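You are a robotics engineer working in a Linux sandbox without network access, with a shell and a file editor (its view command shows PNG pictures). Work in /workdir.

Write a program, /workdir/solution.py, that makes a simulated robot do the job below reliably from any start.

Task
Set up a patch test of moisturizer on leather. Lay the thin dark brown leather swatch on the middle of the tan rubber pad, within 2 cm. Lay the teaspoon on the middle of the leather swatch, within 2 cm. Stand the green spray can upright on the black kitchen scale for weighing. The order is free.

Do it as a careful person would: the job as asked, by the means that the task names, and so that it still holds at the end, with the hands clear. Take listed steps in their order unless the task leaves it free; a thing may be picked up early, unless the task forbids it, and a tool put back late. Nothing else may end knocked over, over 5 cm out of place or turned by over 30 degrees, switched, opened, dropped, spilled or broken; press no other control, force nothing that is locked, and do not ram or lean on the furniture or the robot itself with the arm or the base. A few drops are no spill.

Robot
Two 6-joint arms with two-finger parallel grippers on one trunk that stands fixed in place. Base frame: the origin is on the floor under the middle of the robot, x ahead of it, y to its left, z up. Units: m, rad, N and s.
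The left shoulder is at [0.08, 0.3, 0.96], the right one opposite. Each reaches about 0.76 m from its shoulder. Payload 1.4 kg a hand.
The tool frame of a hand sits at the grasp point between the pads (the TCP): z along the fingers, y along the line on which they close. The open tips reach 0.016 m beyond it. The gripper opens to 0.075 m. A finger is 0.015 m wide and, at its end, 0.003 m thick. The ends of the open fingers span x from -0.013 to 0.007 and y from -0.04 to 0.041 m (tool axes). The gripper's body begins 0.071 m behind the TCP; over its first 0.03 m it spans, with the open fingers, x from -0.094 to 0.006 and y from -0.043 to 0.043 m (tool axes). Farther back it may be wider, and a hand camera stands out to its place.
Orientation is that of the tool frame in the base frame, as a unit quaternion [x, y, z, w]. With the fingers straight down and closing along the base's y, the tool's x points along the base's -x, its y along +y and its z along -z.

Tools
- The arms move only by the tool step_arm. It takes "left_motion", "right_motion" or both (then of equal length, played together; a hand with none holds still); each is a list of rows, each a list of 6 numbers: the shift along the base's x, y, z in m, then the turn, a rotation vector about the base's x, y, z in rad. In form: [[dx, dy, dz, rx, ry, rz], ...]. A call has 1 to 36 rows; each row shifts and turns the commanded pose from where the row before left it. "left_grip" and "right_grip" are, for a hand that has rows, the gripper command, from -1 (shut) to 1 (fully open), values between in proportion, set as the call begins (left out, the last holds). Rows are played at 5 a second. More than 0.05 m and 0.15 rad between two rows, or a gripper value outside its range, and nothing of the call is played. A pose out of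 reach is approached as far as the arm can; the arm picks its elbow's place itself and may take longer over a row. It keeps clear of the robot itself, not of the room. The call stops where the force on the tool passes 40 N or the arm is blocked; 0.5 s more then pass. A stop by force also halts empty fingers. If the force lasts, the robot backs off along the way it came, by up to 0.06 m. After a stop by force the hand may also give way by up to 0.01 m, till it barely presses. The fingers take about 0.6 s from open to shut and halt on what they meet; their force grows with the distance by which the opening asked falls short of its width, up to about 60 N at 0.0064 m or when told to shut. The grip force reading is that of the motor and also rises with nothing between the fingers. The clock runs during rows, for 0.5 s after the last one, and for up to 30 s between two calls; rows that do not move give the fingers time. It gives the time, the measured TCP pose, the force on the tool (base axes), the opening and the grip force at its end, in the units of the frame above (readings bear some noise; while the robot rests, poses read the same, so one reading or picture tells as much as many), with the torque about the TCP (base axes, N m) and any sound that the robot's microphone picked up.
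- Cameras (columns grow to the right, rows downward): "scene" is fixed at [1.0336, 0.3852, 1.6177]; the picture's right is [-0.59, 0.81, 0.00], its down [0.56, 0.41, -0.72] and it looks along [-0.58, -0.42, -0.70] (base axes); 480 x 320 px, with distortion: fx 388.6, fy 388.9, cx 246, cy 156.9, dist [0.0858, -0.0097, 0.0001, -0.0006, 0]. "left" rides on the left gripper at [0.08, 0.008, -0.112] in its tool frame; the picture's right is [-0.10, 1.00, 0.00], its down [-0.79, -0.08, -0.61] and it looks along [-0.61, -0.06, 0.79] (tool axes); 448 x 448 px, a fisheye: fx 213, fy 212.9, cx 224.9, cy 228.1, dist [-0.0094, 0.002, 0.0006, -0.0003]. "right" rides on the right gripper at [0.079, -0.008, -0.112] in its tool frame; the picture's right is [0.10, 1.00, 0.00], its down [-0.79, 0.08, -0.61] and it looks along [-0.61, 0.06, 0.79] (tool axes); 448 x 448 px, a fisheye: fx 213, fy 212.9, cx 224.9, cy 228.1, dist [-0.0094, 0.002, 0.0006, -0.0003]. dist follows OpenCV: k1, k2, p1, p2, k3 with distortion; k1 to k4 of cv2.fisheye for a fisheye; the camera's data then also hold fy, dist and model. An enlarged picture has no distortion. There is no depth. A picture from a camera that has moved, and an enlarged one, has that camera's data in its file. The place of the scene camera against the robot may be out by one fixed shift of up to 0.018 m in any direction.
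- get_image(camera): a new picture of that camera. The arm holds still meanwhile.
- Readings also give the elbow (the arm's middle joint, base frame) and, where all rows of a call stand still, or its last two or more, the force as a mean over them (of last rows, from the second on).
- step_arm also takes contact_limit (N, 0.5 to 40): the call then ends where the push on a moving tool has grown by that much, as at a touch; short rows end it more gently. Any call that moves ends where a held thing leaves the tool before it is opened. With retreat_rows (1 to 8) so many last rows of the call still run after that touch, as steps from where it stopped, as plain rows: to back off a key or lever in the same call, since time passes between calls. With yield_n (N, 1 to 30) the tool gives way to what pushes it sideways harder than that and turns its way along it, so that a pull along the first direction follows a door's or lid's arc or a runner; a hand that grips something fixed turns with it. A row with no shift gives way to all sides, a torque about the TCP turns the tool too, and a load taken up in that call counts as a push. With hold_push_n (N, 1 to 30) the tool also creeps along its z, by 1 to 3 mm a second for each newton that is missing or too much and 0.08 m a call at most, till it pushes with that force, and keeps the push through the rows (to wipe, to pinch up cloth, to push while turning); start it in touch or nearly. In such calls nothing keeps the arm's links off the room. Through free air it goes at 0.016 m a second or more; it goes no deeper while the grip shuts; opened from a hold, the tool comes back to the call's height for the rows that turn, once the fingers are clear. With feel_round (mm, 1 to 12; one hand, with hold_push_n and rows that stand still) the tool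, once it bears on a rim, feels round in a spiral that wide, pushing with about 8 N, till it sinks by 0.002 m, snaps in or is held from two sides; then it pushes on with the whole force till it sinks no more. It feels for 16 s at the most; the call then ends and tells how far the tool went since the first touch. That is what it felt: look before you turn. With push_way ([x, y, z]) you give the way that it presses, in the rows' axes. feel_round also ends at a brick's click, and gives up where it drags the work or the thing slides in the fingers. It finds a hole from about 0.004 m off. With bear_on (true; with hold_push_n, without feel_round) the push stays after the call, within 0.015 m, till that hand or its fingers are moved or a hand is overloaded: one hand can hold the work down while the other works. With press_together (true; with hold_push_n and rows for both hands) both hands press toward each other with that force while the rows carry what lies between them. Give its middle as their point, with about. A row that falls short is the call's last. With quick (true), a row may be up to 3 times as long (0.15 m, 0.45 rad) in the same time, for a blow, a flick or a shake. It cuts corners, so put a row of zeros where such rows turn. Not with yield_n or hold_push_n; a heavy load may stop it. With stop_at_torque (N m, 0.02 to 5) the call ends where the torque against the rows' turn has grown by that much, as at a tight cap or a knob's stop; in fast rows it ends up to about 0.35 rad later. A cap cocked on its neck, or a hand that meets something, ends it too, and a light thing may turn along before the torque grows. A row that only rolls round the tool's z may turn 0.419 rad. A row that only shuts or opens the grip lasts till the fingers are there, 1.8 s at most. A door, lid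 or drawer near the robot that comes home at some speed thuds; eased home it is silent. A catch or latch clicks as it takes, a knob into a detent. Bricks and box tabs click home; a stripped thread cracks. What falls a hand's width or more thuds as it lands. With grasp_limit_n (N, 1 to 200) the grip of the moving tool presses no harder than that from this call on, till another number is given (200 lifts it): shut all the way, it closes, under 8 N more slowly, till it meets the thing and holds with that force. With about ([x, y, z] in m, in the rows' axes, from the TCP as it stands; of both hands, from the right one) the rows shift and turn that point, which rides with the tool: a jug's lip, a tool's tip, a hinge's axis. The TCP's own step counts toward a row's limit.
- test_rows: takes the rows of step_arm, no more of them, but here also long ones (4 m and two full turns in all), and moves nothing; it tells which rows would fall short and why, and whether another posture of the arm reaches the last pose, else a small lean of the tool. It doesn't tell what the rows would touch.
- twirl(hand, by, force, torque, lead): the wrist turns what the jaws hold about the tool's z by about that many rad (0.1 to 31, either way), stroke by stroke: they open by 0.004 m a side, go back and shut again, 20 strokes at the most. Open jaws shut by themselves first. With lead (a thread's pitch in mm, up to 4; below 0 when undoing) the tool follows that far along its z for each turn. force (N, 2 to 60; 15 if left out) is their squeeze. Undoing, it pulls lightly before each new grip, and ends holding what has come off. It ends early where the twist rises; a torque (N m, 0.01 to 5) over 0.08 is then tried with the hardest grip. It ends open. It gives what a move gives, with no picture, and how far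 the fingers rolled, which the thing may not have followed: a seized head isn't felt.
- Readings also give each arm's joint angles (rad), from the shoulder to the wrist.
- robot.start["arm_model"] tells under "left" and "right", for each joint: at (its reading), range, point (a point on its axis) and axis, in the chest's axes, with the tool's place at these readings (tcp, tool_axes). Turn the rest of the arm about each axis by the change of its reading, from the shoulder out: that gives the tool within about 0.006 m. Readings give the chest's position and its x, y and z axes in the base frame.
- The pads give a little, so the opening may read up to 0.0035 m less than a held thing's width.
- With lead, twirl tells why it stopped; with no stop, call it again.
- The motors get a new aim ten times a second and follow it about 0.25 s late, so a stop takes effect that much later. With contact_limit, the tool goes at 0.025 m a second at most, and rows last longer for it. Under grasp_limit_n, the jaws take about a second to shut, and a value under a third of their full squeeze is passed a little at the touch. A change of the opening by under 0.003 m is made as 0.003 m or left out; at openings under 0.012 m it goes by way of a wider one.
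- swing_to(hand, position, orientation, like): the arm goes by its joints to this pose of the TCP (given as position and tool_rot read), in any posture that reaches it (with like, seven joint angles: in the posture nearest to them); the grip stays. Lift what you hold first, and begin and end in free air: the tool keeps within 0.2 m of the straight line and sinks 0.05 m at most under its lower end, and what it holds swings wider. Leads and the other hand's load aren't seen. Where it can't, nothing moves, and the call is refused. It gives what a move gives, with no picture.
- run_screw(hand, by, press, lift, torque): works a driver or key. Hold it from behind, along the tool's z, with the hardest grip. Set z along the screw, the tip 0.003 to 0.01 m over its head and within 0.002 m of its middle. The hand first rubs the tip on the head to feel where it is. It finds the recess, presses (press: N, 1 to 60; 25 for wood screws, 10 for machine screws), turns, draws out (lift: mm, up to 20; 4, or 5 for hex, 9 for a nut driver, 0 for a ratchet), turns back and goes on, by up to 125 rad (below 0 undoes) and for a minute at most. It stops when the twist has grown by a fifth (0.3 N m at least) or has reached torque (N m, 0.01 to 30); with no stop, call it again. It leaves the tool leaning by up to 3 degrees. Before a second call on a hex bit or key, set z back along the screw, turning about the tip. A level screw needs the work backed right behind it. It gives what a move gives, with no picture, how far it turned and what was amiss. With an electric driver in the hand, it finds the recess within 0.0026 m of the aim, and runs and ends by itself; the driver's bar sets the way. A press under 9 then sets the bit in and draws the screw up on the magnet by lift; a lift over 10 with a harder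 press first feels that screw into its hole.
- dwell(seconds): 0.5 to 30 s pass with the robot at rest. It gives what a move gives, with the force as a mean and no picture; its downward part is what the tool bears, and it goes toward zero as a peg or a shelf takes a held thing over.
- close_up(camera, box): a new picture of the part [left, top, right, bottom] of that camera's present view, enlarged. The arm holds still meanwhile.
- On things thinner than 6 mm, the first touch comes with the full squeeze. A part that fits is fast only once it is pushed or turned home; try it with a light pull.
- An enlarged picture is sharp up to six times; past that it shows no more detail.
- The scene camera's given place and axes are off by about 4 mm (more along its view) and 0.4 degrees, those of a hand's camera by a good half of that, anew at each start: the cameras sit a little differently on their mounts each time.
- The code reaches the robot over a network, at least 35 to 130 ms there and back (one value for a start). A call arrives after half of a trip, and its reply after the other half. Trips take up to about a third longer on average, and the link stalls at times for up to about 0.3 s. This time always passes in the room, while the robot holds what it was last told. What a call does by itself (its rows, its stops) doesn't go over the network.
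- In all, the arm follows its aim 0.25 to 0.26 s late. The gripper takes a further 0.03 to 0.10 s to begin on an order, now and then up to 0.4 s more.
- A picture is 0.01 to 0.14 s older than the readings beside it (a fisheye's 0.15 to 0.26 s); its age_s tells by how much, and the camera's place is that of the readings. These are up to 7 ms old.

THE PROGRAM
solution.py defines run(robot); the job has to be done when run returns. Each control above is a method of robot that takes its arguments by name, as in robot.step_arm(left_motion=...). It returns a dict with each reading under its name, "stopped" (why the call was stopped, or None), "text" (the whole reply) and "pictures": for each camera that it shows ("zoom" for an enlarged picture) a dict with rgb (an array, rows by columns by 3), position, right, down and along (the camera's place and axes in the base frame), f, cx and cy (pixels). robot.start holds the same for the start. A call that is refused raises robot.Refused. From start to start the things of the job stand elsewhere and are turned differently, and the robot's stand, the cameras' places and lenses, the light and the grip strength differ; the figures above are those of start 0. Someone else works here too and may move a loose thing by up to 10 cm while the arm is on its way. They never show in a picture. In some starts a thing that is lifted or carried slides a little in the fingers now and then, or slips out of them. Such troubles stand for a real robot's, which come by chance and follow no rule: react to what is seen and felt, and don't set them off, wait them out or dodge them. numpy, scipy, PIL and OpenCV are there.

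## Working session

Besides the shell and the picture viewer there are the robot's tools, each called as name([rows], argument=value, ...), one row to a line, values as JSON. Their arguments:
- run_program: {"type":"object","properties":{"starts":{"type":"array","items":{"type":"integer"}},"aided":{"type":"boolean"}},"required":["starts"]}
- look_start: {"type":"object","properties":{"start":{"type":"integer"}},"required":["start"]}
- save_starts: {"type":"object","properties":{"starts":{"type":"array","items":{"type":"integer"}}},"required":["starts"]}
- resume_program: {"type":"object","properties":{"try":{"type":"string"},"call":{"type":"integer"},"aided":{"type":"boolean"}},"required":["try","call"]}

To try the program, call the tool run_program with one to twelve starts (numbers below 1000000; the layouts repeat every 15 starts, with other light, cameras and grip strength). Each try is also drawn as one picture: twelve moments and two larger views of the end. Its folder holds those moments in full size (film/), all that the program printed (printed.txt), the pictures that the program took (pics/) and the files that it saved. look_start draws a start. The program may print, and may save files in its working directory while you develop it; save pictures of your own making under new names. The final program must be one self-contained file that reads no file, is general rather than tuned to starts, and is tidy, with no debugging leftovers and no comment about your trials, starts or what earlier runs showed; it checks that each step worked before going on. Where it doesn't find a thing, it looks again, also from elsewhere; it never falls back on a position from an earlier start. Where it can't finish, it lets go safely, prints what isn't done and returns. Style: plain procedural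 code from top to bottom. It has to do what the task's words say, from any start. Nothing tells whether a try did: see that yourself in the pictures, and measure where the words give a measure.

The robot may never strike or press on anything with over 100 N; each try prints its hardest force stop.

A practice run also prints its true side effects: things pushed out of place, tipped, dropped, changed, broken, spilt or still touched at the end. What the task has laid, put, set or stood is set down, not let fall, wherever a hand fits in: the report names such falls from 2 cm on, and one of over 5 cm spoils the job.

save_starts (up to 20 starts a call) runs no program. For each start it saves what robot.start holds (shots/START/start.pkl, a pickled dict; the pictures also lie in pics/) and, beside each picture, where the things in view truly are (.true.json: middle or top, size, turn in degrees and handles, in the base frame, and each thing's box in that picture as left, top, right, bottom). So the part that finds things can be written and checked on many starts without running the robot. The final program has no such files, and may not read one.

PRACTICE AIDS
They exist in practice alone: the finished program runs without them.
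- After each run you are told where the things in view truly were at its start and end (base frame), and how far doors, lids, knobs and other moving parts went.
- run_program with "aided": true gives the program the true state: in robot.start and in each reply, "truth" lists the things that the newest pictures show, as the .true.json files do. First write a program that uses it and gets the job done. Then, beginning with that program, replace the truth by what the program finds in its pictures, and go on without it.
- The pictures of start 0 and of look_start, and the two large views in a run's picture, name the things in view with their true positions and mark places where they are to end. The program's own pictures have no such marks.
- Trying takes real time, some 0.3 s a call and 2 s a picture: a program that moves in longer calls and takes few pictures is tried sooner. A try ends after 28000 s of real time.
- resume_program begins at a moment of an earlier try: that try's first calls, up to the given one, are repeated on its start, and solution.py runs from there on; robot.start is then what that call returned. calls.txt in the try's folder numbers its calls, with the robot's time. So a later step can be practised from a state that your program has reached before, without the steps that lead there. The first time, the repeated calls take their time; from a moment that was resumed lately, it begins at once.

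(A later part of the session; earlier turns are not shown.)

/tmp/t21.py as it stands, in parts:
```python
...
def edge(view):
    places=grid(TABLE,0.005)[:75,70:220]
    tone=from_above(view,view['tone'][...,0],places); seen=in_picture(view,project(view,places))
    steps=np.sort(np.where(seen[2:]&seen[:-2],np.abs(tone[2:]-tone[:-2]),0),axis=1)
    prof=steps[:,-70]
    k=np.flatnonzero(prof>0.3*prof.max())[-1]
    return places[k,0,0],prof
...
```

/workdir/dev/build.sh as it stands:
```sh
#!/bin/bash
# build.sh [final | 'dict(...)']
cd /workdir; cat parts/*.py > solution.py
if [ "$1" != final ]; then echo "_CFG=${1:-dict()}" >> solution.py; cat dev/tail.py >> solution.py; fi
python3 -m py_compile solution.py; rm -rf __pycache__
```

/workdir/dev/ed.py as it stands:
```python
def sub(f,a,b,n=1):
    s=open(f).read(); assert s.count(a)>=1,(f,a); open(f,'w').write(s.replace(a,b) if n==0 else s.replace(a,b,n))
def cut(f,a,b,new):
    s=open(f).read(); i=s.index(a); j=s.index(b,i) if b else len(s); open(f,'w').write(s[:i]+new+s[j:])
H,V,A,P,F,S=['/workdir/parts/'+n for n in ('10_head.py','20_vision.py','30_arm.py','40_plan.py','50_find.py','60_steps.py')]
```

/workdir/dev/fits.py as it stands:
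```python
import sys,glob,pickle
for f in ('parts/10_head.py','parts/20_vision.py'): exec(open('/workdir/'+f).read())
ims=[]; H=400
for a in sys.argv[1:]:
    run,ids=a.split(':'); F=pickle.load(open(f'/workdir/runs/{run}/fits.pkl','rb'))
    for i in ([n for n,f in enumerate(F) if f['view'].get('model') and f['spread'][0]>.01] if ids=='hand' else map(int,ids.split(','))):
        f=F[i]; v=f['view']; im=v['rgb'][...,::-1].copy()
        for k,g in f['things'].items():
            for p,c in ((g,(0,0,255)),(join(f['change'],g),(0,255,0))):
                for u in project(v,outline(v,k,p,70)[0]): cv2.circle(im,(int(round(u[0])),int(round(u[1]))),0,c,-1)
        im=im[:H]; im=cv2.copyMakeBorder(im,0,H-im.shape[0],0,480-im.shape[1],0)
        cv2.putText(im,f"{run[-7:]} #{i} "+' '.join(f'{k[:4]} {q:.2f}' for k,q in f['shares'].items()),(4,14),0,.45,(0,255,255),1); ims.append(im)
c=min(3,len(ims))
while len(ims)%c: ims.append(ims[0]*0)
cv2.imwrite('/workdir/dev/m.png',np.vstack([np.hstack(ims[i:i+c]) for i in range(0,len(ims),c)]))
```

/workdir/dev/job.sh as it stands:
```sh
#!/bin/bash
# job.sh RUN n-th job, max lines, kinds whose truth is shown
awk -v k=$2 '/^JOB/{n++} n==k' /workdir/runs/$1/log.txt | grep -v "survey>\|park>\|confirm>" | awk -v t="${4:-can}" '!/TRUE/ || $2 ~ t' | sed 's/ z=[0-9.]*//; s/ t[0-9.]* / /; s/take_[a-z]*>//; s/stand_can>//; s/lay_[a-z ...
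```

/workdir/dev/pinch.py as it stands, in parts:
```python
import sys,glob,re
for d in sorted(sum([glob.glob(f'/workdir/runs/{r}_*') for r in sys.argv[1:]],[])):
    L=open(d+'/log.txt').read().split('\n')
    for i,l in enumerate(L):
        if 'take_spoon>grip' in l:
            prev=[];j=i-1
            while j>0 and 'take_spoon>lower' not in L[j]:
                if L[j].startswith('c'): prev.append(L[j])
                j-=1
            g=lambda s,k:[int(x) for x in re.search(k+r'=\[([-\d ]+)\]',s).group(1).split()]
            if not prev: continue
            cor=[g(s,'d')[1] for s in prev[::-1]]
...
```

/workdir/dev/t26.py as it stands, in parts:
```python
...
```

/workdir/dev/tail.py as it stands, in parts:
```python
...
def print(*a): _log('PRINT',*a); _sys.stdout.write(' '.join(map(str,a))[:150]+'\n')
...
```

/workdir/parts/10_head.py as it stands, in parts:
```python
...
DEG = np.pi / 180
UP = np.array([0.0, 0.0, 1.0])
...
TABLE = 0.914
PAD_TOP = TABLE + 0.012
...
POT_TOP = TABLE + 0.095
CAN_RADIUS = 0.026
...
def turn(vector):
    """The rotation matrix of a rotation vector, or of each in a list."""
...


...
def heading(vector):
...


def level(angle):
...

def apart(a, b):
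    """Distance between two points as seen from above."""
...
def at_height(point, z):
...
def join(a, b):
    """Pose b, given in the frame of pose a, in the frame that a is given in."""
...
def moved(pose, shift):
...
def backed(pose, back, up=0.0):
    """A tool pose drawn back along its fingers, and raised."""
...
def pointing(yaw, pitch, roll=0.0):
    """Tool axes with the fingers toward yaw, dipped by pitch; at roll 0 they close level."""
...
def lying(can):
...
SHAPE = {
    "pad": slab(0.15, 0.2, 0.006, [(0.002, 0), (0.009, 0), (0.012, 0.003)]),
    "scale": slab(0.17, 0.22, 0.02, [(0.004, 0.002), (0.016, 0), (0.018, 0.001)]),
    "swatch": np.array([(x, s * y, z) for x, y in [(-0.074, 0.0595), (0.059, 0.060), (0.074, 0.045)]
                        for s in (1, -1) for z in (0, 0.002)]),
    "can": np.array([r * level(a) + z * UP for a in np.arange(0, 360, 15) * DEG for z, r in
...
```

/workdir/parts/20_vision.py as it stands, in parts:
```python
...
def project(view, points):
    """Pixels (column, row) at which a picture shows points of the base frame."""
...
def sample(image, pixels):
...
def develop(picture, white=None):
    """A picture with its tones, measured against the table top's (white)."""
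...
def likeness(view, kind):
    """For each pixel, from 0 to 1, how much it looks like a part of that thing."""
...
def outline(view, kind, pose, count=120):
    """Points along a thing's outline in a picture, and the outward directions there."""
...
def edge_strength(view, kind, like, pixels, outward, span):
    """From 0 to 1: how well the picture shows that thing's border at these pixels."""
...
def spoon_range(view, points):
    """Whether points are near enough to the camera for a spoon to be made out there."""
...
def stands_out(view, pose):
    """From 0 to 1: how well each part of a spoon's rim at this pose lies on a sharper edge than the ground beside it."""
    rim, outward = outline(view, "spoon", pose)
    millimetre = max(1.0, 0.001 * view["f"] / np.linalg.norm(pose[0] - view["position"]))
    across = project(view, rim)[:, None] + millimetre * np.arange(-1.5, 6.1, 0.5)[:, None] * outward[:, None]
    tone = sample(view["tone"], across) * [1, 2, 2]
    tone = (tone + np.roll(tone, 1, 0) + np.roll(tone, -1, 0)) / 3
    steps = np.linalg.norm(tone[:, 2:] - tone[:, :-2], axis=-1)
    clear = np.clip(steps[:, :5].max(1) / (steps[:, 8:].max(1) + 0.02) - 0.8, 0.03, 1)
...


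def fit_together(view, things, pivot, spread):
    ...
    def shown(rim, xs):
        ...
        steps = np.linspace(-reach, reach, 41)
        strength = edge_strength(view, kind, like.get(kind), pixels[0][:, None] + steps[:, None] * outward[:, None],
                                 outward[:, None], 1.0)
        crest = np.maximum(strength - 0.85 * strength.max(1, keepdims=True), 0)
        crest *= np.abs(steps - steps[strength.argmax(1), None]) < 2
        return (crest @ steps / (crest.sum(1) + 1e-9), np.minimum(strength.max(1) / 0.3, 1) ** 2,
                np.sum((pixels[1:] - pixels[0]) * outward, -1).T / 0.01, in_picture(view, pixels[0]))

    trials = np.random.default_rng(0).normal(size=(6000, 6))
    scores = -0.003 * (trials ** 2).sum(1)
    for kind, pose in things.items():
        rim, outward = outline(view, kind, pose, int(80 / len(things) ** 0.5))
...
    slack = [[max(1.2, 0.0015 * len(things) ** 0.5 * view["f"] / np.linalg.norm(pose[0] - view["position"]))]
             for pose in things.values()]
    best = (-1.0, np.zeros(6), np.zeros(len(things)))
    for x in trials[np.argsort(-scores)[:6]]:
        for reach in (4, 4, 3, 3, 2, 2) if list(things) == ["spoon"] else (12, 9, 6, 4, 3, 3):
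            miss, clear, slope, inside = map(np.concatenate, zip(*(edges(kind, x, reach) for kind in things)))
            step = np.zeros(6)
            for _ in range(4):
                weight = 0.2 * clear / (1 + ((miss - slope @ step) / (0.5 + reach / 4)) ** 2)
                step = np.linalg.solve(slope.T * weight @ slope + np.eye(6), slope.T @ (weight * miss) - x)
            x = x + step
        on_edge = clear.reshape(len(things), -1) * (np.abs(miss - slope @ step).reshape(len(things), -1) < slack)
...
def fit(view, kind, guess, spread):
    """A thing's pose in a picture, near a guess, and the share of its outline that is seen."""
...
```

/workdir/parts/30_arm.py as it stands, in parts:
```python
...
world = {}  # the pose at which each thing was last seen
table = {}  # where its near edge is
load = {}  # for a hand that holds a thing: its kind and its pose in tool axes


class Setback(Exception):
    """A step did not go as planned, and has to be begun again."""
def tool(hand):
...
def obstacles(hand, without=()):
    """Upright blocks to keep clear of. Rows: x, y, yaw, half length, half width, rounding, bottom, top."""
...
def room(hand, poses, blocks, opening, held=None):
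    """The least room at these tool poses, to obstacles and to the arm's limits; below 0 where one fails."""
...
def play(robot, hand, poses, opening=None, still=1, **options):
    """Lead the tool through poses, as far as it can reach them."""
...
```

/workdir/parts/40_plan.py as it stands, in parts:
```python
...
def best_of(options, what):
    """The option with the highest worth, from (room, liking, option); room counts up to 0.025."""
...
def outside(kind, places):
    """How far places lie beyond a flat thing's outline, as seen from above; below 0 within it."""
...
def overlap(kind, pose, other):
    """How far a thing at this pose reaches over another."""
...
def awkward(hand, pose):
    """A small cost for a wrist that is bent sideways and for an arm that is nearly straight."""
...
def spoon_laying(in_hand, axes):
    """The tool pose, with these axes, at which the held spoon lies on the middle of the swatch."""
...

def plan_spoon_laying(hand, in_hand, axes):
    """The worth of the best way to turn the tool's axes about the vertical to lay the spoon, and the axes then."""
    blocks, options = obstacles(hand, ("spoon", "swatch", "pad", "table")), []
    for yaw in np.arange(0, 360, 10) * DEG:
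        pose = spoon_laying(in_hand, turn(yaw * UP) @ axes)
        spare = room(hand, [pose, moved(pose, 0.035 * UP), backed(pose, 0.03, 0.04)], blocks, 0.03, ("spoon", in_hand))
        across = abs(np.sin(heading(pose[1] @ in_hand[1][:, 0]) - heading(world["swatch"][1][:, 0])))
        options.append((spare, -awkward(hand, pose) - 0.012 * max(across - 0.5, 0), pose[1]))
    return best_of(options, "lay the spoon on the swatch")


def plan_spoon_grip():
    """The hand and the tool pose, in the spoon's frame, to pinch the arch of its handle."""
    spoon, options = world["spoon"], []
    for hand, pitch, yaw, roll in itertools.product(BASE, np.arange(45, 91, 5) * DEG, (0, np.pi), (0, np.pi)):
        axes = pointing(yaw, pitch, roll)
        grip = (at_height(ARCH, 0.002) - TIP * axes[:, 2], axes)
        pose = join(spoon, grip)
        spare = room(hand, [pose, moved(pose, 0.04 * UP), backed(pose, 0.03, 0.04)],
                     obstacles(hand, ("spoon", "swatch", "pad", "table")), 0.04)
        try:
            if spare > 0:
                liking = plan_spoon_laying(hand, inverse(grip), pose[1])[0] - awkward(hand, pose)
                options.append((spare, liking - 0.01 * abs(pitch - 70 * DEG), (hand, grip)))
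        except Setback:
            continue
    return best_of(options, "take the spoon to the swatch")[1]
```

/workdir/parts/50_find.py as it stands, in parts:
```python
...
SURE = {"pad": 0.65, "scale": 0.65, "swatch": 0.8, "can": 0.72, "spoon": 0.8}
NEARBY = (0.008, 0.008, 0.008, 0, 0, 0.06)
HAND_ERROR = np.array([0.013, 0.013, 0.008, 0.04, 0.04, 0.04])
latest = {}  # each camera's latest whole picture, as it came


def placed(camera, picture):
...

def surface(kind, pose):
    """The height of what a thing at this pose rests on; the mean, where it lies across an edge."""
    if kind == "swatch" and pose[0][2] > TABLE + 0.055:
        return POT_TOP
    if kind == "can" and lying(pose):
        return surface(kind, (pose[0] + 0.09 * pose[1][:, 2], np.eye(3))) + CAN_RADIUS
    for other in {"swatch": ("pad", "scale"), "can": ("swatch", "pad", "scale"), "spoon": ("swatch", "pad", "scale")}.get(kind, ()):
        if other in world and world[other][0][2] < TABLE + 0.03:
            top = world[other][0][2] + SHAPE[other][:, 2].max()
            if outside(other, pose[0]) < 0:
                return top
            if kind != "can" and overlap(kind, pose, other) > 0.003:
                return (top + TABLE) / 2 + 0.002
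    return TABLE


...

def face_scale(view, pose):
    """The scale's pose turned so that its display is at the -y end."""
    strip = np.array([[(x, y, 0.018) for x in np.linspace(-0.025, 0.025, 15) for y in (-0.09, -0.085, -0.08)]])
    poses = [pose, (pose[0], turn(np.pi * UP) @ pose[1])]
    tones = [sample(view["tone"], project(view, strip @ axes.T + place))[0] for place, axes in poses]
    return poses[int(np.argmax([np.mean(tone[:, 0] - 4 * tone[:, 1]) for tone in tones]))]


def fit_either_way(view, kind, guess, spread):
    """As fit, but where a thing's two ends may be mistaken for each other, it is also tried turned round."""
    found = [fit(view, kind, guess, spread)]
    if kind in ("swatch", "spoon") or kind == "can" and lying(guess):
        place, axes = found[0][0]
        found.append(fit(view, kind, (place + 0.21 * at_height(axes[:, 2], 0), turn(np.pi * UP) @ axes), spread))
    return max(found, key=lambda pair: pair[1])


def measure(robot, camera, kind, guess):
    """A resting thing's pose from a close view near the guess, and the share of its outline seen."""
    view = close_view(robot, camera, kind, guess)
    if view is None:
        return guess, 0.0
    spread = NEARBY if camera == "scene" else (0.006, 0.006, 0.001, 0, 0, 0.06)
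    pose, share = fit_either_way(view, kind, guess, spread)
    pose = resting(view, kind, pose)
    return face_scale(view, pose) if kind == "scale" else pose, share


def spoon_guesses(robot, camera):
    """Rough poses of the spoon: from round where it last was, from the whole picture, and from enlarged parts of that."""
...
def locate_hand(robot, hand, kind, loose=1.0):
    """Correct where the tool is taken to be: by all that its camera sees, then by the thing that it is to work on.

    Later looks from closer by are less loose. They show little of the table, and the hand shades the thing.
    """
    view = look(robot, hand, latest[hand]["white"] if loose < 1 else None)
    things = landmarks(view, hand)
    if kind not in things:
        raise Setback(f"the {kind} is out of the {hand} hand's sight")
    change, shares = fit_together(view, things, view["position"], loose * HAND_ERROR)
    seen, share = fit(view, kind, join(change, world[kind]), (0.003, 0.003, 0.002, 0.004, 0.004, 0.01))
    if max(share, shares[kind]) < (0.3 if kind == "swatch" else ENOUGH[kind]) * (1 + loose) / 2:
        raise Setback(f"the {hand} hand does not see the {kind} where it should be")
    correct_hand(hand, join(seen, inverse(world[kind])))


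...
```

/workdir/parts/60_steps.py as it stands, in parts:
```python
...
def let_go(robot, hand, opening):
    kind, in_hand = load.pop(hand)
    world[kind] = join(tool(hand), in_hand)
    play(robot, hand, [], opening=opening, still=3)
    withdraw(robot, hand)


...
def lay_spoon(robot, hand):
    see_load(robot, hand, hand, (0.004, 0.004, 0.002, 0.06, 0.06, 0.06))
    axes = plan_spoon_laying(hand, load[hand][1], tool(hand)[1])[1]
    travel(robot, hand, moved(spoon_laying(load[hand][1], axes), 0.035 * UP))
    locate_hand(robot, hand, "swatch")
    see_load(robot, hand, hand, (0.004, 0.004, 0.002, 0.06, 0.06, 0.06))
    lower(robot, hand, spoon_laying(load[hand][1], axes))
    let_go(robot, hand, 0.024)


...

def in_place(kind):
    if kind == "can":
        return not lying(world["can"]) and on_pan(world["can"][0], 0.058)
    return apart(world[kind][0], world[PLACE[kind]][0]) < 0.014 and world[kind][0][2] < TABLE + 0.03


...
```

```bash
cd /workdir; for s in 75 77; do echo == $s; awk '/^JOB/{n++} n==2' runs/022_start$s/log.txt | grep "DROP\|TRUE spoon" | tail -2; dev/job.sh 022_start$s 3 22 spoon 150 | grep -v "lower l"; done; python3 dev/pinch.py 022; grep -h between runs/022_*/log.txt | tr -d '\n' | sed 's/  between//g'
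```

```text
== 75
DROP spoon 8 20
    TRUE spoon [0.597, 0.191, 0.927] -5.0 9 [0.91, 0.943]
JOB spoon {'pad': '[523 114 914]', 'scale': '[743 -42 914]', 'swatch': '[526 116 926]', 'pot': '[610 -60 914]', 'can': '[666 -223 914]', 'spoon': '[60
c119 travel l n12 d=[269 -147 -93] p=[567 205 998] F=[-1.4, -0.4, 0.2] gap=0.045/0.0 
c120 travel>move l n2 d=[5 -1 -3] p=[572 204 994] F=[-5.5, 2.3, -2.0] gap=0.045/0.1 
  fit#97 hand locate_hand pad=0.70 scale=0.49 swatch=0.85 can=0.33 spoon=0.26 at [445 203 1040] d=[0 -16 -1] rot=[ 0.5 -2.2 -0.9]
  fit#98 hand locate_hand spoon=0.28 at [606 184 931] d=[-1 -1 -1] rot=[ 0.  -0.  -0.7]
PRINT the left hand does not see the spoon where it should be
c122  l n3 d=[0 0 0] p=[572 204 994] F=[-5.56, 1.55, -2.33] gap=0.0691/0.0 
c123 withdraw>move l n8 d=[-37 2 73] p=[540 203 1058] F=[0.8, -0.4, -2.3] gap=0.0691/0.0 
  fit#99 zoom find>measure>fit_either_way pad=0.87 at [518 110 904] d=[-5 -4 -10] rot=[ 0.  0. -0.]
  fit#100 zoom find>measure>fit_either_way scale=0.98 at [741 -50 901] d=[-3 -8 -13] rot=[0. 0. 0.]
  fit#101 zoom find>measure>fit_either_way swatch=0.93 at [520 110 913] d=[-6 -5 -13] rot=[ 0.  0. -0.]
  fit#102 zoom find>measure>fit_either_way swatch=0.80 at [519 110 911] d=[-1 -1 -2] rot=[0. 0. 0.]
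  fit#103 zoom find>measure>fit_either_way can=0.90 at [667 -222 915] d=[0 1 1] rot=[ 0.   0.  -0.3]
  fit#104 zoom find>measure>fit_either_way spoon=0.73 at [599 199 916] d=[-4 -3 -10] rot=[0.  0.  0.1]
  fit#105 zoom find>measure>fit_either_way spoon=0.47 at [591 201 918] d=[-7 2 2] rot=[ 0.   0.  -4.7]
  fit#106 zoom find>measure>fit_either_way spoon=0.76 at [597 197 911] d=[-3 -3 -7] rot=[0.  0.  1.7]
  fit#107 zoom find>measure>fit_either_way spoon=0.52 at [587 198 909] d=[-9 1 -1] rot=[ 0.   0.  -4.8]
  fit#108 zoom find>measure>fit_either_way spoon=0.47 at [544 201 917] d=[17 -12 -1] rot=[ 0.   0.  -0.2]
  fit#109 zoom find>measure>fit_either_way spoon=0.42 at [552 202 911] d=[8 1 -6] rot=[0.  0.  3.8]
  fit#110 zoom find>measure>fit_either_way spoon=0.47 at [547 203 922] d=[0 -0 -1] rot=[0.  0.  0.1]
  fit#111 zoom find>measure>fit_either_way spoon=0.36 at [543 205 914] d=[-4 2 -8] rot=[0. 0. 4.]
  fit#112 zoom find>measure>fit_either_way spoon=0.73 at [596 196 906] d=[-2 -4 -12] rot=[0.  0.  1.9]
== 77
DROP spoon 5 12
    TRUE spoon [0.447, 0.112, 0.928] -4.0 20 [0.909, 0.947]
JOB spoon {'pad': '[465 36 914]', 'scale': '[677 -145 914]', 'swatch': '[464 38 926]', 'pot': '[459 -112 914]', 'can': '[473 -273 914]', 'spoon': '[38
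c107 travel l n24 d=[76 -320 -86] p=[377 31 999] F=[-3.7, 2.6, -1.8] gap=0.0448/0.1 
  fit#91 hand locate_hand pad=0.93 scale=0.34 swatch=0.92 can=0.21 spoon=0.09 at [350 128 1073] d=[4 -11 -2] rot=[-0.2  0.3 -1.5]
  fit#92 hand locate_hand spoon=0.29 at [377 0 919] d=[-8 2 -2] rot=[ 0.  -0.  -0.1]
PRINT the left hand does not see the spoon where it should be
c109  l n3 d=[0 0 0] p=[377 31 999] F=[0.81, -0.2, 0.58] gap=0.0692/0.0 
c110 withdraw>move l n7 d=[-5 15 62] p=[369 44 1061] F=[-4.4, 3.5, -4.0] gap=0.0692/0.1 
  fit#93 zoom find>measure>fit_either_way pad=0.97 at [449 38 899] d=[-16 2 -15] rot=[0. 0. 0.]
  fit#94 zoom find>measure>fit_either_way scale=0.90 at [676 -145 910] d=[-1 0 -4] rot=[0.  0.  0.1]
  fit#95 zoom find>measure>fit_either_way swatch=0.92 at [450 40 913] d=[-14 2 -13] rot=[0.  0.  0.4]
  fit#96 zoom find>measure>fit_either_way swatch=0.83 at [447 41 910] d=[-3 1 -3] rot=[0.  0.  0.5]
  fit#97 zoom find>measure>fit_either_way can=0.93 at [478 -272 917] d=[4 1 3] rot=[0.  0.  0.9]
  fit#98 zoom find>measure>fit_either_way spoon=0.76 at [383 13 922] d=[-2 3 -1] rot=[0.  0.  0.5]
  fit#99 zoom find>measure>fit_either_way spoon=0.42 at [389 31 917] d=[6 18 -5] rot=[ 0.   0.  -8.5]
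  fit#100 zoom find>measure>fit_either_way spoon=0.38 at [443 110 911] d=[5 0 -7] rot=[ 0.   0.  -2.7]
  fit#101 zoom find>measure>fit_either_way spoon=0.36 at [441 106 909] d=[-2 -4 -1] rot=[0.  0.  5.9]
  fit#102 zoom find>measure>fit_either_way spoon=0.43 at [456 109 921] d=[0 1 -2] rot=[0. 0. 1.]
  fit#103 zoom find>measure>fit_either_way spoon=0.28 at [460 118 920] d=[3 9 -1] rot=[0.  0.  1.7]
  fit#104 zoom find>measure>fit_either_way spoon=0.67 at [392 13 929] d=[-13 3 11] rot=[ 0.   0.  -1.4]
  fit#105 zoom find>measure>fit_either_way spoon=0.40 at [402 17 918] d=[10 4 -11] rot=[0. 0. 3.]
  fit#106 zoom find>measure>fit_either_way spoon=0.63 at [383 14 922] d=[-1 1 -1] rot=[ 0.   0.  -0.4]
  fit#107 zoom find>measure>fit_either_way spoon=0.32 at [391 17 911] d=[8 3 -11] rot=[0.  0.  0.8]
022_start11 cor [] Fy -4.1, -0.6, 2.0 jump [0, 1, 0] gap=0.0052/24.9 tilt 3 SLIP
022_start11 cor [] Fy 0.3, 1.3, 1.9 jump [0, 1, 0] gap=0.0052/25.6 tilt 10 
022_start62 cor [] Fy -1.0, -0.1, 2.0 jump [0, -1, 0] gap=0.0053/29.2 tilt 18 SLIP
022_start62 cor [] Fy 0.5, -0.4, 1.8 jump [1, 0, 0] gap=0.0053/24.9 tilt 3 
022_start71 cor [] Fy -1.3, -1.5, 1.7 jump [-1, -2, 0] gap=0.0054/23.6 tilt 18 SLIP
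022_start71 cor [] Fy -1.4, -0.4, 2.4 jump [0, 0, 0] gap=0.0054/25.3 tilt 13 
022_start75 cor [] Fy -5.6, 0.1, 1.6 jump [2, 0, 0] gap=0.0053/26.4 tilt 13 SLIP
022_start76 cor [] Fy -3.8, -0.8, 3.3 jump [2, -1, 0] gap=0.0056/25.9 tilt 6 SLIP
022_start76 cor [] Fy -0.8, 0.9, -1.2 jump [-1, 2, 1] gap=0.0053/28.8 tilt 13 
022_start77 cor [] Fy -1.4, 0.0, 3.7 jump [1, 0, 1] gap=0.0053/27.4 tilt 13 SLIP
022_start78 cor [] Fy -0.2, 0.4, -0.4 jump [0, -1, 0] gap=0.0058/27.1 tilt 0 SLIP
022_start78 cor [] Fy 1.4, 0.7, 0.2 jump [0, 0, 1] gap=0.0054/27.0 tilt 13 
022_start79 cor [] Fy -1.4, -1.0, 1.4 jump [1, -2, 0] gap=0.0053/25.2 tilt 16 SLIP
022_start79 cor [] Fy -2.0, 0.4, 6.0 jump [6, 0, 2] gap=0.005/25.1 tilt 8 
 -2.0 0.0 0.0 -5.0 -3.9 -4.1 -4.0 -2.8 -2.9 -0.5 -0.4 -0.9 -0.4 -0.8 -0.6 -0.6 0.0 -0.5
```

```bash
cd /workdir && python3 dev/fits.py 022_start75:98,104,106 022_start77:98,100,91
```

```text
(no output)
```

View /workdir/dev/m.png

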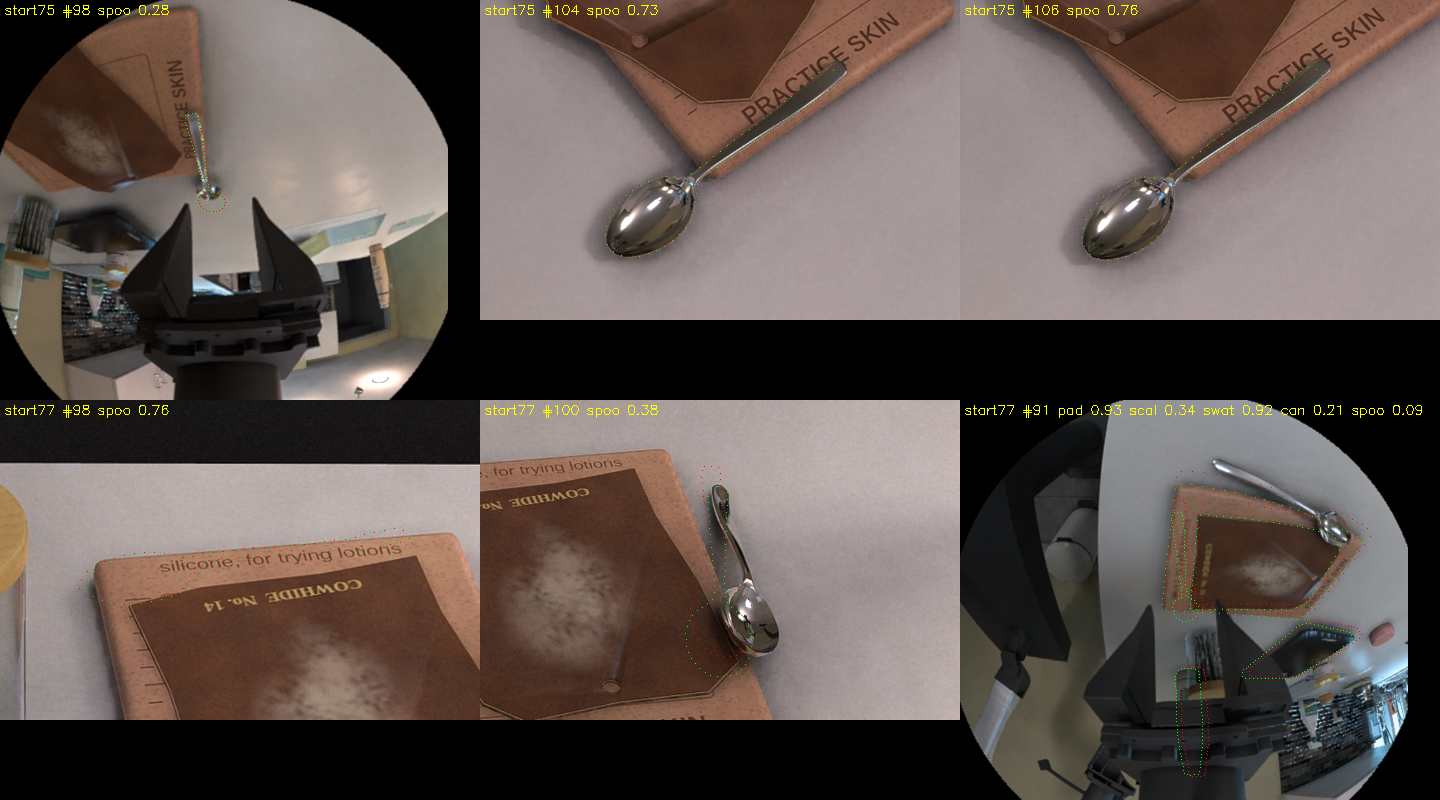

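```bash
cd /workdir && awk '/^JOB/{n++} n==3' runs/022_start71/log.txt | grep -v "survey>\|park>\|confirm>\|zoom\|TRUE [pcd]\|TRUE s[cw]\|take_spoon>lower" | sed 's/ z=[0-9.]*//; s/ t[0-9.]* / /' | cut -c1-150 | sed -n 8,48p; grep -c . runs/022_start71/log.txt;  grep -n "JOB" runs/022_start71/log.txt | cut -c1-20
```

```text
  fit#85 hand take_spoon>locate_hand spoon=0.87 at [537 270 914] d=[2 -0 -1] rot=[-0.  0.  0.]
  between -4.1
c113 take_spoon l n2 d=[0 0 8] p=[525 274 933] F=[-2.2, -0.5, 1.2] gap=0.0294/0.0 
  fit#86 hand take_spoon>locate_hand pad=0.69 scale=0.55 swatch=0.80 spoon=0.91 at [405 291 999] d=[-1 2 1] rot=[0.1 0.  0.4]
  fit#87 hand take_spoon>locate_hand spoon=0.90 at [536 273 915] d=[2 0 -0] rot=[-0.   0.   0.4]
c115 take_spoon>move l n4 d=[0 3 20] p=[523 275 948] F=[-5.6, -0.9, -2.0] gap=0.0294/0.1 
c116 take_spoon>move l n2 d=[3 -0 4] p=[526 276 953] F=[-6.0, 0.3, -1.6] gap=0.0294/0.0 
  fit#88 hand take_spoon>locate_hand pad=0.80 scale=0.55 swatch=0.83 spoon=0.86 at [407 292 1022] d=[-2 1 1] rot=[-0.  -0.  -0.4]
  fit#89 hand take_spoon>locate_hand spoon=0.87 at [534 270 914] d=[1 0 -1] rot=[-0.  -0.   0.1]
  between -4.0
c126 take_spoon l n2 d=[0 0 8] p=[524 276 932] F=[-1.4, -0.4, 2.4] gap=0.0294/0.1 
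  fit#90 hand take_spoon>locate_hand pad=0.70 scale=0.57 swatch=0.78 spoon=0.86 at [406 289 1001] d=[-1 -1 1] rot=[ 0.1 -0.   0.1]
  fit#91 hand take_spoon>locate_hand spoon=0.92 at [536 270 914] d=[1 0 -0] rot=[-0.   0.   0.4]
c128 take_spoon>grip l n7 d=[0 0 0] p=[524 276 932] F=[-3.63, 0.14, -0.09] gap=0.0054/25.3 
    TRUE spoon [0.536, 0.253, 0.921] -6.0 13 [0.91, 0.932]
c129 move l n4 d=[0 0 40] p=[524 276 969] F=[-5.4, 1.4, -2.0] gap=0.0054/25.0 
    TRUE spoon [0.536, 0.253, 0.958] -6.0 13 [0.947, 0.969]
  fit#92 hand lay_spoon>see_load spoon=0.64 at [523 276 968] d=[-1 -0 -1] rot=[ 0.4 -0.7 -1.4]
PRINT no way to lay the spoon on the swatch
c131 move l n3 d=[0 0 20] p=[524 276 988] F=[-6.2, 1.1, -2.4] gap=0.0054/25.4 
    TRUE spoon [0.536, 0.253, 0.978] -6.0 13 [0.967, 0.989]
    TRUE spoon [0.536, 0.253, 0.978] -6.0 14 [0.967, 0.989]
  fit#111 hand lay_spoon>see_load spoon=0.66 at [524 276 988] d=[0 -0 -0] rot=[ 1. -0.  0.]
PRINT no way to lay the spoon on the swatch
c147 move l n3 d=[0 0 20] p=[524 276 1009] F=[-6.6, 0.6, -4.1] gap=0.0054/24.6 
    TRUE spoon [0.536, 0.253, 0.998] -6.0 14 [0.987, 1.009]
c148 travel l n3 d=[1 -0 -37] p=[524 276 963] F=[5.6, -1.0, 1.0] gap=0.0054/24.8 
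    TRUE spoon [0.536, 0.253, 0.951] -7.0 14 [0.938, 0.964]
  fit#145 hand lay_spoon>see_load spoon=0.61 at [525 276 962] d=[0 0 -0] rot=[ 0.7 -0.2 -0.2]
PRINT no way to lay the spoon on the swatch
c172 move l n3 d=[0 0 20] p=[524 276 984] F=[-1.2, 0.4, -2.7] gap=0.0054/25.2 
    TRUE spoon [0.536, 0.253, 0.972] -7.0 14 [0.96, 0.985]
c173 travel l n2 d=[0 -0 -12] p=[525 276 972] F=[5.9, -1.3, 2.2] gap=0.0054/25.0 
    TRUE spoon [0.537, 0.254, 0.961] -7.0 14 [0.95, 0.972]
  fit#165 hand lay_spoon>see_load spoon=0.59 at [525 276 972] d=[0 -0 -0] rot=[ 0.1  0.3 -0.1]
PRINT no way to lay the spoon on the swatch
c190 move l n3 d=[0 0 20] p=[525 276 996] F=[-3.4, -0.2, -1.5] gap=0.0054/25.3 
    TRUE spoon [0.537, 0.254, 0.985] -7.0 14 [0.974, 0.995]
c191 travel l n3 d=[-0 -0 -24] p=[524 276 974] F=[4.2, 0.1, 2.2] gap=0.0054/25.4 
    TRUE spoon [0.536, 0.254, 0.962] -7.0 14 [0.951, 0.973]
  fit#184 hand lay_spoon>see_load spoon=0.65 at [524 277 973] d=[0 0 -0] rot=[-0.3  0.   0.3]
400
29:JOB swatch {'pad'
94:JOB spoon {'pad':
150:JOB spoon {'pad'
```

```bash
cd /workdir && python3 - <<'EOF'
exec(open('dev/ed.py').read())
cut(F,'def surface(kind, pose):','def face_scale','''def ground_under(place, kinds):
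    """The height of the table, or of the first of these flat things that lies at a place."""
    for kind in kinds:
        if kind in world and world[kind][0][2] < TABLE + 0.03 and outside(kind, place) < 0:
            return world[kind][0][2] + SHAPE[kind][:, 2].max()
    return TABLE


def surface(kind, pose):
    """The height of a resting thing's own origin; the mean of both levels where the swatch lies across an edge."""
    if kind == "can":
        middle = pose[0] + 0.09 * lying(pose) * pose[1][:, 2]
        return ground_under(middle, FLAT) + CAN_RADIUS * lying(pose)
    if kind != "swatch":
        return TABLE
    if pose[0][2] > TABLE + 0.055:
        return POT_TOP
    z = ground_under(pose[0], FLAT[1:])
    return z + 0.008 * (z == TABLE and "pad" in world and overlap(kind, pose, "pad") > 0.003)


def spoon_resting(pose, eye):
    """The spoon's pose with the end of its handle and its bowl each slid onto the ground, along lines from an eye."""
    feet = []
    for x in (-0.058, 0.046):
        foot = pose[0] + x * pose[1][:, 0]
        slid = [foot + (foot - eye) * (z - foot[2]) / (foot - eye)[2] for z in (PAD_TOP, TABLE)]
        z = ground_under(np.mean(slid, 0), FLAT)
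        feet.append(foot + (foot - eye) * (z - foot[2]) / (foot - eye)[2])
    along = (feet[1] - feet[0]) / np.linalg.norm(feet[1] - feet[0])
    return np.mean(feet, 0) + 0.006 * along, turn(np.cross(pose[1][:, 0], along)) @ pose[1]


def settled(kind, pose):
    """The pose in which a thing would come to rest from this one."""
    if kind == "can" and lying(pose):
        axes = pointing(heading(pose[1][:, 2]), 0)
    else:
        axes = turn(heading(pose[1][:, 0]) * UP)
    if kind == "spoon":
        return spoon_resting((pose[0], axes), pose[0] + 10 * UP)
    return at_height(pose[0], surface(kind, (pose[0], axes))), axes


def resting(view, kind, pose):
    """A fitted pose slid along the line of sight onto what the thing rests on."""
    if kind == "spoon":
        return spoon_resting(pose, view["position"])
    ray = pose[0] + pose[1] @ SHAPE[kind].mean(0) - view["position"]
    return moved(pose, ray * (surface(kind, pose) - pose[0][2]) / ray[2])


''')
sub(F,'NEARBY = ','FLAT = ("swatch", "pad", "scale")\nNEARBY = ')
sub(F,'''    pose, share = fit_either_way(view, kind, guess, spread)
    pose = resting(view, kind, pose)
''','''    pose, share = fit_either_way(view, kind, guess, spread)
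    pose = resting(view, kind, pose)
    if kind == "spoon":
        pose, share = fit(view, kind, pose, (0.003, 0.003, 0.002, 0.12, 0.12, 0.03))
        pose = resting(view, kind, pose)
''')
sub(F,'''        found.append(fit(view, kind, (place + 0.21 * at_height(axes[:, 2], 0), turn(np.pi * UP) @ axes), spread))''',
'''        found.append(fit(view, kind, (place + 0.21 * (kind == "can") * axes[:, 2], turn(np.pi * UP) @ axes), spread))''')
sub(V,'''    return np.prod([part.mean() for part in np.split(clear, (19, 38, 49, 60, 71, 82, 101))]) ** (1 / 8) * spoon_range(view, pose[0])
''','''    rimmed = np.prod([part.mean() for part in np.split(clear, (19, 38, 49, 60, 71, 82, 101))]) ** (1 / 8)
    inside = {"tone": sample(view["tone"], project(view, np.linspace(rim[1:60], rim[:60:-1], 7)[1:-1]))}
    brown = np.maximum(likeness(inside, "pad"), likeness(inside, "swatch")).mean()
    return rimmed * min(1.25 * (1 - brown), 1) * spoon_range(view, pose[0])
''')
sub(V,'''"""From 0 to 1: how well each part of a spoon's rim at this pose lies on a sharper edge than the ground beside it."""''','''"""From 0 to 1: how well a spoon fits here, with all parts of its rim on sharp edges and no brown within."""''')
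EOF
cat > dev/t30.py <<'EOF'
exec(open('dev/spset.py').read().split("out=[]")[0]); cv2.setNumThreads(1)
import ast
ims=[]
for a in sys.argv[1:]:
    run,ids=a.split(':'); FF=pickle.load(open(f'runs/{run}/fits.pkl','rb'))
    for i in map(int,ids.split(',')):
        world.clear()
        for f in FF[:i]:
            if f['view'].get('model')=='fisheye': world.update({k:p for k,p in f['things'].items() if len(f['things'])>1 and k!='spoon'})
        f=FF[i]; v=develop(f['view'],f['view']['white']); close_view=lambda *a:v
        p,s=measure(None,'scene','spoon',f['things']['spoon']); print(a,i,round(s,2),np.round(p[0],3),np.round(Rotation.from_matrix(p[1]).as_euler('xyz')/DEG))
        im=v['rgb'][...,::-1].copy()
        for u in project(v,outline(v,'spoon',p,70)[0]): cv2.circle(im,(int(round(u[0])),int(round(u[1]))),1,(0,255,0),-1)
        ims.append(im)
cv2.imwrite('dev/m.png',np.hstack(ims[:3]))
EOF
python3 dev/t30.py 022_start77:100,102,98 022_start75:104
```

```text
022_start77:100,102,98 100 0.38 [0.453 0.108 0.922] [-5. -7. -8.]
022_start77:100,102,98 102 0.45 [0.454 0.108 0.922] [-2. -7. -8.]
022_start77:100,102,98 98 0.35 [0.388 0.012 0.926] [  2.  -0. -71.]
022_start75:104 104 0.74 [0.597 0.201 0.919] [ 7.  7. -5.]
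```

```bash
cd /workdir && cat > dev/t31.py <<'EOF'
exec(open('dev/spset.py').read().split("out=[]")[0])
FF=pickle.load(open(f'runs/022_start77/fits.pkl','rb')); f=FF[100]; v=develop(f['view'],f['view']['white']); ims=[]
for roll,sp in ((0,NEARBY),(-19,NEARBY),(0,(.008,.008,.008,.15,.1,.06))):
    g=(np.array([.446,.119,.922]),Rotation.from_euler('xyz',[roll,-7,-4],degrees=True).as_matrix())
    p,s=fit(v,'spoon',g,sp); print(roll,round(s,2),np.round(p[0],3),np.round(Rotation.from_matrix(p[1]).as_euler('xyz')/DEG))
    im=v['rgb'][...,::-1].copy()
    for q,c in((p,(0,255,0)),(g,(0,0,255))):
      for u in project(v,outline(v,'spoon',q,70)[0]): cv2.circle(im,(int(round(u[0])),int(round(u[1]))),1,c,-1)
    ims.append(im[40:290,140:340])
cv2.imwrite('dev/m.png',cv2.resize(np.hstack(ims),None,fx=1.6,fy=1.6))
print(v['position'])
EOF
python3 dev/t31.py
```

```text
0 0.57 [0.448 0.115 0.918] [ 0. -7. -2.]
-19 0.94 [0.444 0.116 0.918] [-19.  -7.  -4.]
0 0.97 [0.444 0.115 0.919] [-23.  -6.  -3.]
[ 1.2034 -0.065   1.6145]
```

View /workdir/dev/m.png

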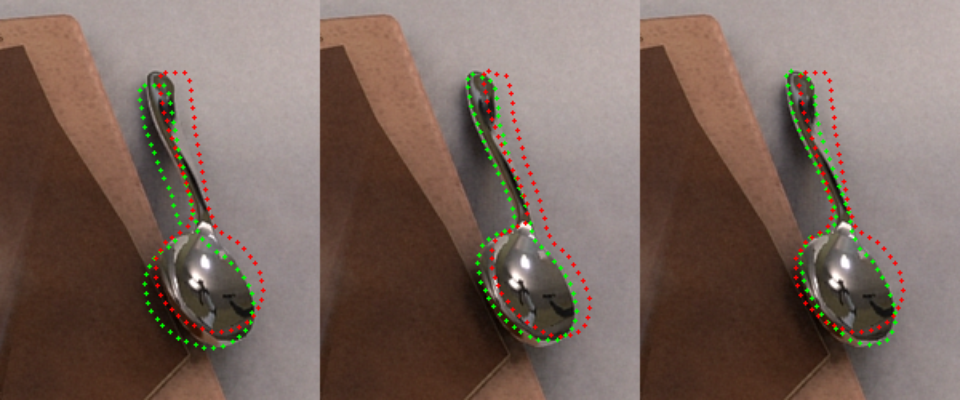

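```bash
cd /workdir && python3 - <<'EOF'
exec(open('dev/ed.py').read())
cut(V,'    trials = np.random.default_rng(0)','    slack = [[','''    def ranked(trials):
        scores = -0.003 * (trials ** 2).sum(1)
        for kind, pose in things.items():
            rim, outward = outline(view, kind, pose, int(80 / len(things) ** 0.5))
            scores += edge_strength(view, kind, like.get(kind), shown(rim, trials), outward, 2.5).mean(1)
        return trials[np.argsort(-scores)]

    trials, starts = np.random.default_rng(0).normal(size=(6000, 6)), 6
    nearer = ranked(trials)
    if list(things) == ["spoon"]:
        nearer, starts = ranked(np.array([ranked(x + 0.3 * trials[:200])[0] for x in nearer[:40]])), 12
''')
sub(V,'for x in trials[np.argsort(-scores)[:6]]:','for x in nearer[:starts]:')
sub(F,'''    pose, share = fit_either_way(view, kind, guess, spread)
    pose = resting(view, kind, pose)
    if kind == "spoon":
        pose, share = fit(view, kind, pose, (0.003, 0.003, 0.002, 0.12, 0.12, 0.03))
        pose = resting(view, kind, pose)
''','''    if kind == "spoon":
        guess, spread = resting(view, kind, guess), np.add(spread, (0, 0, 0, 0.12, 0.12, 0))
    pose, share = fit_either_way(view, kind, guess, spread)
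    pose = resting(view, kind, pose)
''')
EOF
time python3 dev/t30.py 022_start77:100,102,98 022_start75:104; time python3 dev/t26.py
```

```text
022_start77:100,102,98 100 0.96 [0.446 0.115 0.921] [-23.  -7.  -3.]
022_start77:100,102,98 102 0.95 [0.447 0.115 0.921] [-23.  -6.  -4.]
022_start77:100,102,98 98 0.34 [0.388 0.014 0.926] [  4.   0. -71.]
022_start75:104 104 0.74 [0.597 0.201 0.919] [ 6.  7. -5.]
[('021_start65', 53, [(0.35, 0.8, np.False_), (0.02, 0.23, np.False_)]), ('021_start71', 114, [(0.1, 0.63, np.False_), (0.03, 0.29, np.False_)]), ('021_start71', 320, [(0.09, 0.92, np.False_)]), ('021_start75', 84, [(0.18, 0.47, np.False_), (0.04, 0.38, np.False_)])]
[0.07, 0.09, 0.09, 0.11, 0.11, 0.11, 0.12, 0.12] [0.64, 0.65, 0.68, 0.73, 0.78, 0.8, 0.8, 0.81]
real	0m2.130s
user	0m1.912s
sys	0m0.216s

real	1m40.753s
user	3m14.453s
sys	0m4.454s
```

```bash
cd /workdir && python3 dev/spset.py 016 017 018 019 021 022 2>&1 | cut -c1-520; python3 - <<'EOF'
exec(open('dev/ed.py').read())
cut(P,'def plan_spoon_laying','def plan_spoon_grip','''def plan_spoon_laying(hand, in_hand, axes, tilts=(0,)):
    """The worth of the best way to turn the tool's axes to lay the spoon, and the axes then."""
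    blocks, options = obstacles(hand, ("spoon", "swatch", "pad", "table")), []
    along = axes @ in_hand[1][:, 0]
    hinge = np.cross(UP, level(heading(along)))
    for yaw, tilt in itertools.product(np.arange(0, 360, 10) * DEG, tilts):
        pose = spoon_laying(in_hand, turn(yaw * UP) @ turn((np.arcsin(along[2]) + tilt) * hinge) @ axes)
        spare = room(hand, [pose, moved(pose, 0.035 * UP), backed(pose, 0.03, 0.04)], blocks, 0.03, ("spoon", in_hand))
        across = abs(np.sin(heading(along) + yaw - heading(world["swatch"][1][:, 0])))
        options.append((spare, -awkward(hand, pose) - 0.012 * max(across - 0.5, 0) - 0.4 * abs(tilt), pose[1]))
    return best_of(options, "lay the spoon on the swatch")


''')
sub(S,'plan_spoon_laying(hand, load[hand][1], tool(hand)[1])[1]','plan_spoon_laying(hand, load[hand][1], tool(hand)[1], np.arange(-8, 9, 4) * DEG)[1]')
sub(A,'''load = {}  # for a hand that holds a thing: its kind and its pose in tool axes
''','''load = {}  # for a hand that holds a thing: its kind and its pose in tool axes
fallen = set()  # things that have slipped out and have not been set down since
''')
sub(A,'''            world[kind] = join(tool(hand), in_hand)
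            raise Setback(f"the {kind} has slipped''','''            world[kind] = join(tool(hand), in_hand)
            fallen.add(kind)
            raise Setback(f"the {kind} has slipped''')
sub(S,'''    world[kind] = join(tool(hand), in_hand)
    play(robot, hand, [], opening=opening, still=3)''','''    world[kind] = join(tool(hand), in_hand)
    fallen.discard(kind)
    play(robot, hand, [], opening=opening, still=3)''')
sub(S,'''def in_place(kind):
    if kind == "can":''','''def in_place(kind):
    if kind in fallen and kind != "swatch":
        return False
    if kind == "can":''')
sub(F,'''latest = {}  # each camera's latest whole picture, as it came
''','''latest = {}  # each camera's latest whole picture, as it came
missed = []  # places where a hand's camera did not find the spoon that the scene camera saw
''')
sub(F,'''    pose = resting(view, kind, pose)
    return face_scale''','''    pose = resting(view, kind, pose)
    if kind == "spoon" and share < SURE[kind] and sum(apart(pose[0], place) < 0.015 for place in missed) > 1:
        share = 0.0
    return face_scale''')
sub(F,'''* (1 + loose) / 2:
        raise''','''* (1 + loose) / 2:
        if kind == "spoon":
            missed.append(world[kind][0])
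        raise''')
EOF
dev/build.sh "dict(drop=['spoon'],when=(0.2,1.0),skip=['can'])"
```

```text
zoom True 160 [0.359 0.92  1.   ] [(0.06, 't', '022.77', 42), (0.07, 't', '021.75', 84), (0.14, 't', '021.65', 53), (0.15, 't', '022.77', 41), (0.19, 'S', '022.78', 42), (0.19, 't', '022.71', 78), (0.25, 't', '022.77', 227), (0.3, 't', '022.77', 64), (0.3, 't', '022.77', 101), (0.31, 't', '022.77', 44), (0.31, 't', '022.77', 306), (0.32, 't', '022.77', 43)]
zoom False 260 [0.16  0.3   0.441] [(0.57, 't', '018.62', 9), (0.55, 't', '018.60', 47), (0.54, 't', '022.62', 5), (0.54, 't', '018.62', 107), (0.54, 'S', '021.71', 234), (0.53, 't', '018.60', 46), (0.52, 't', '018.62', 49), (0.52, 't', '018.13', 50), (0.52, 'S', '021.71', 398), (0.51, 't', '022.11', 5), (0.51, 't', '018.13', 9), (0.5, 't', '018.62', 79)]
hand True 4 [0.084 0.49  0.826] [(0.0, 'S', '021.71', 134), (0.28, 'S', '021.71', 121), (0.7, 't', '018.62', 124), (0.88, 't', '018.62', 11)]
hand False 109 [0. 0. 0.] [(0.05, 't', '018.62', 109), (0.0, 't', '018.62', 127), (0.0, 't', '018.62', 126), (0.0, 't', '018.62', 125), (0.0, 't', '018.62', 123), (0.0, 't', '018.62', 120), (0.0, 't', '018.62', 118), (0.0, 't', '018.62', 117), (0.0, 't', '018.62', 116), (0.0, 't', '018.62', 115), (0.0, 't', '018.62', 114), (0.0, 't', '018.62', 113)]
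```

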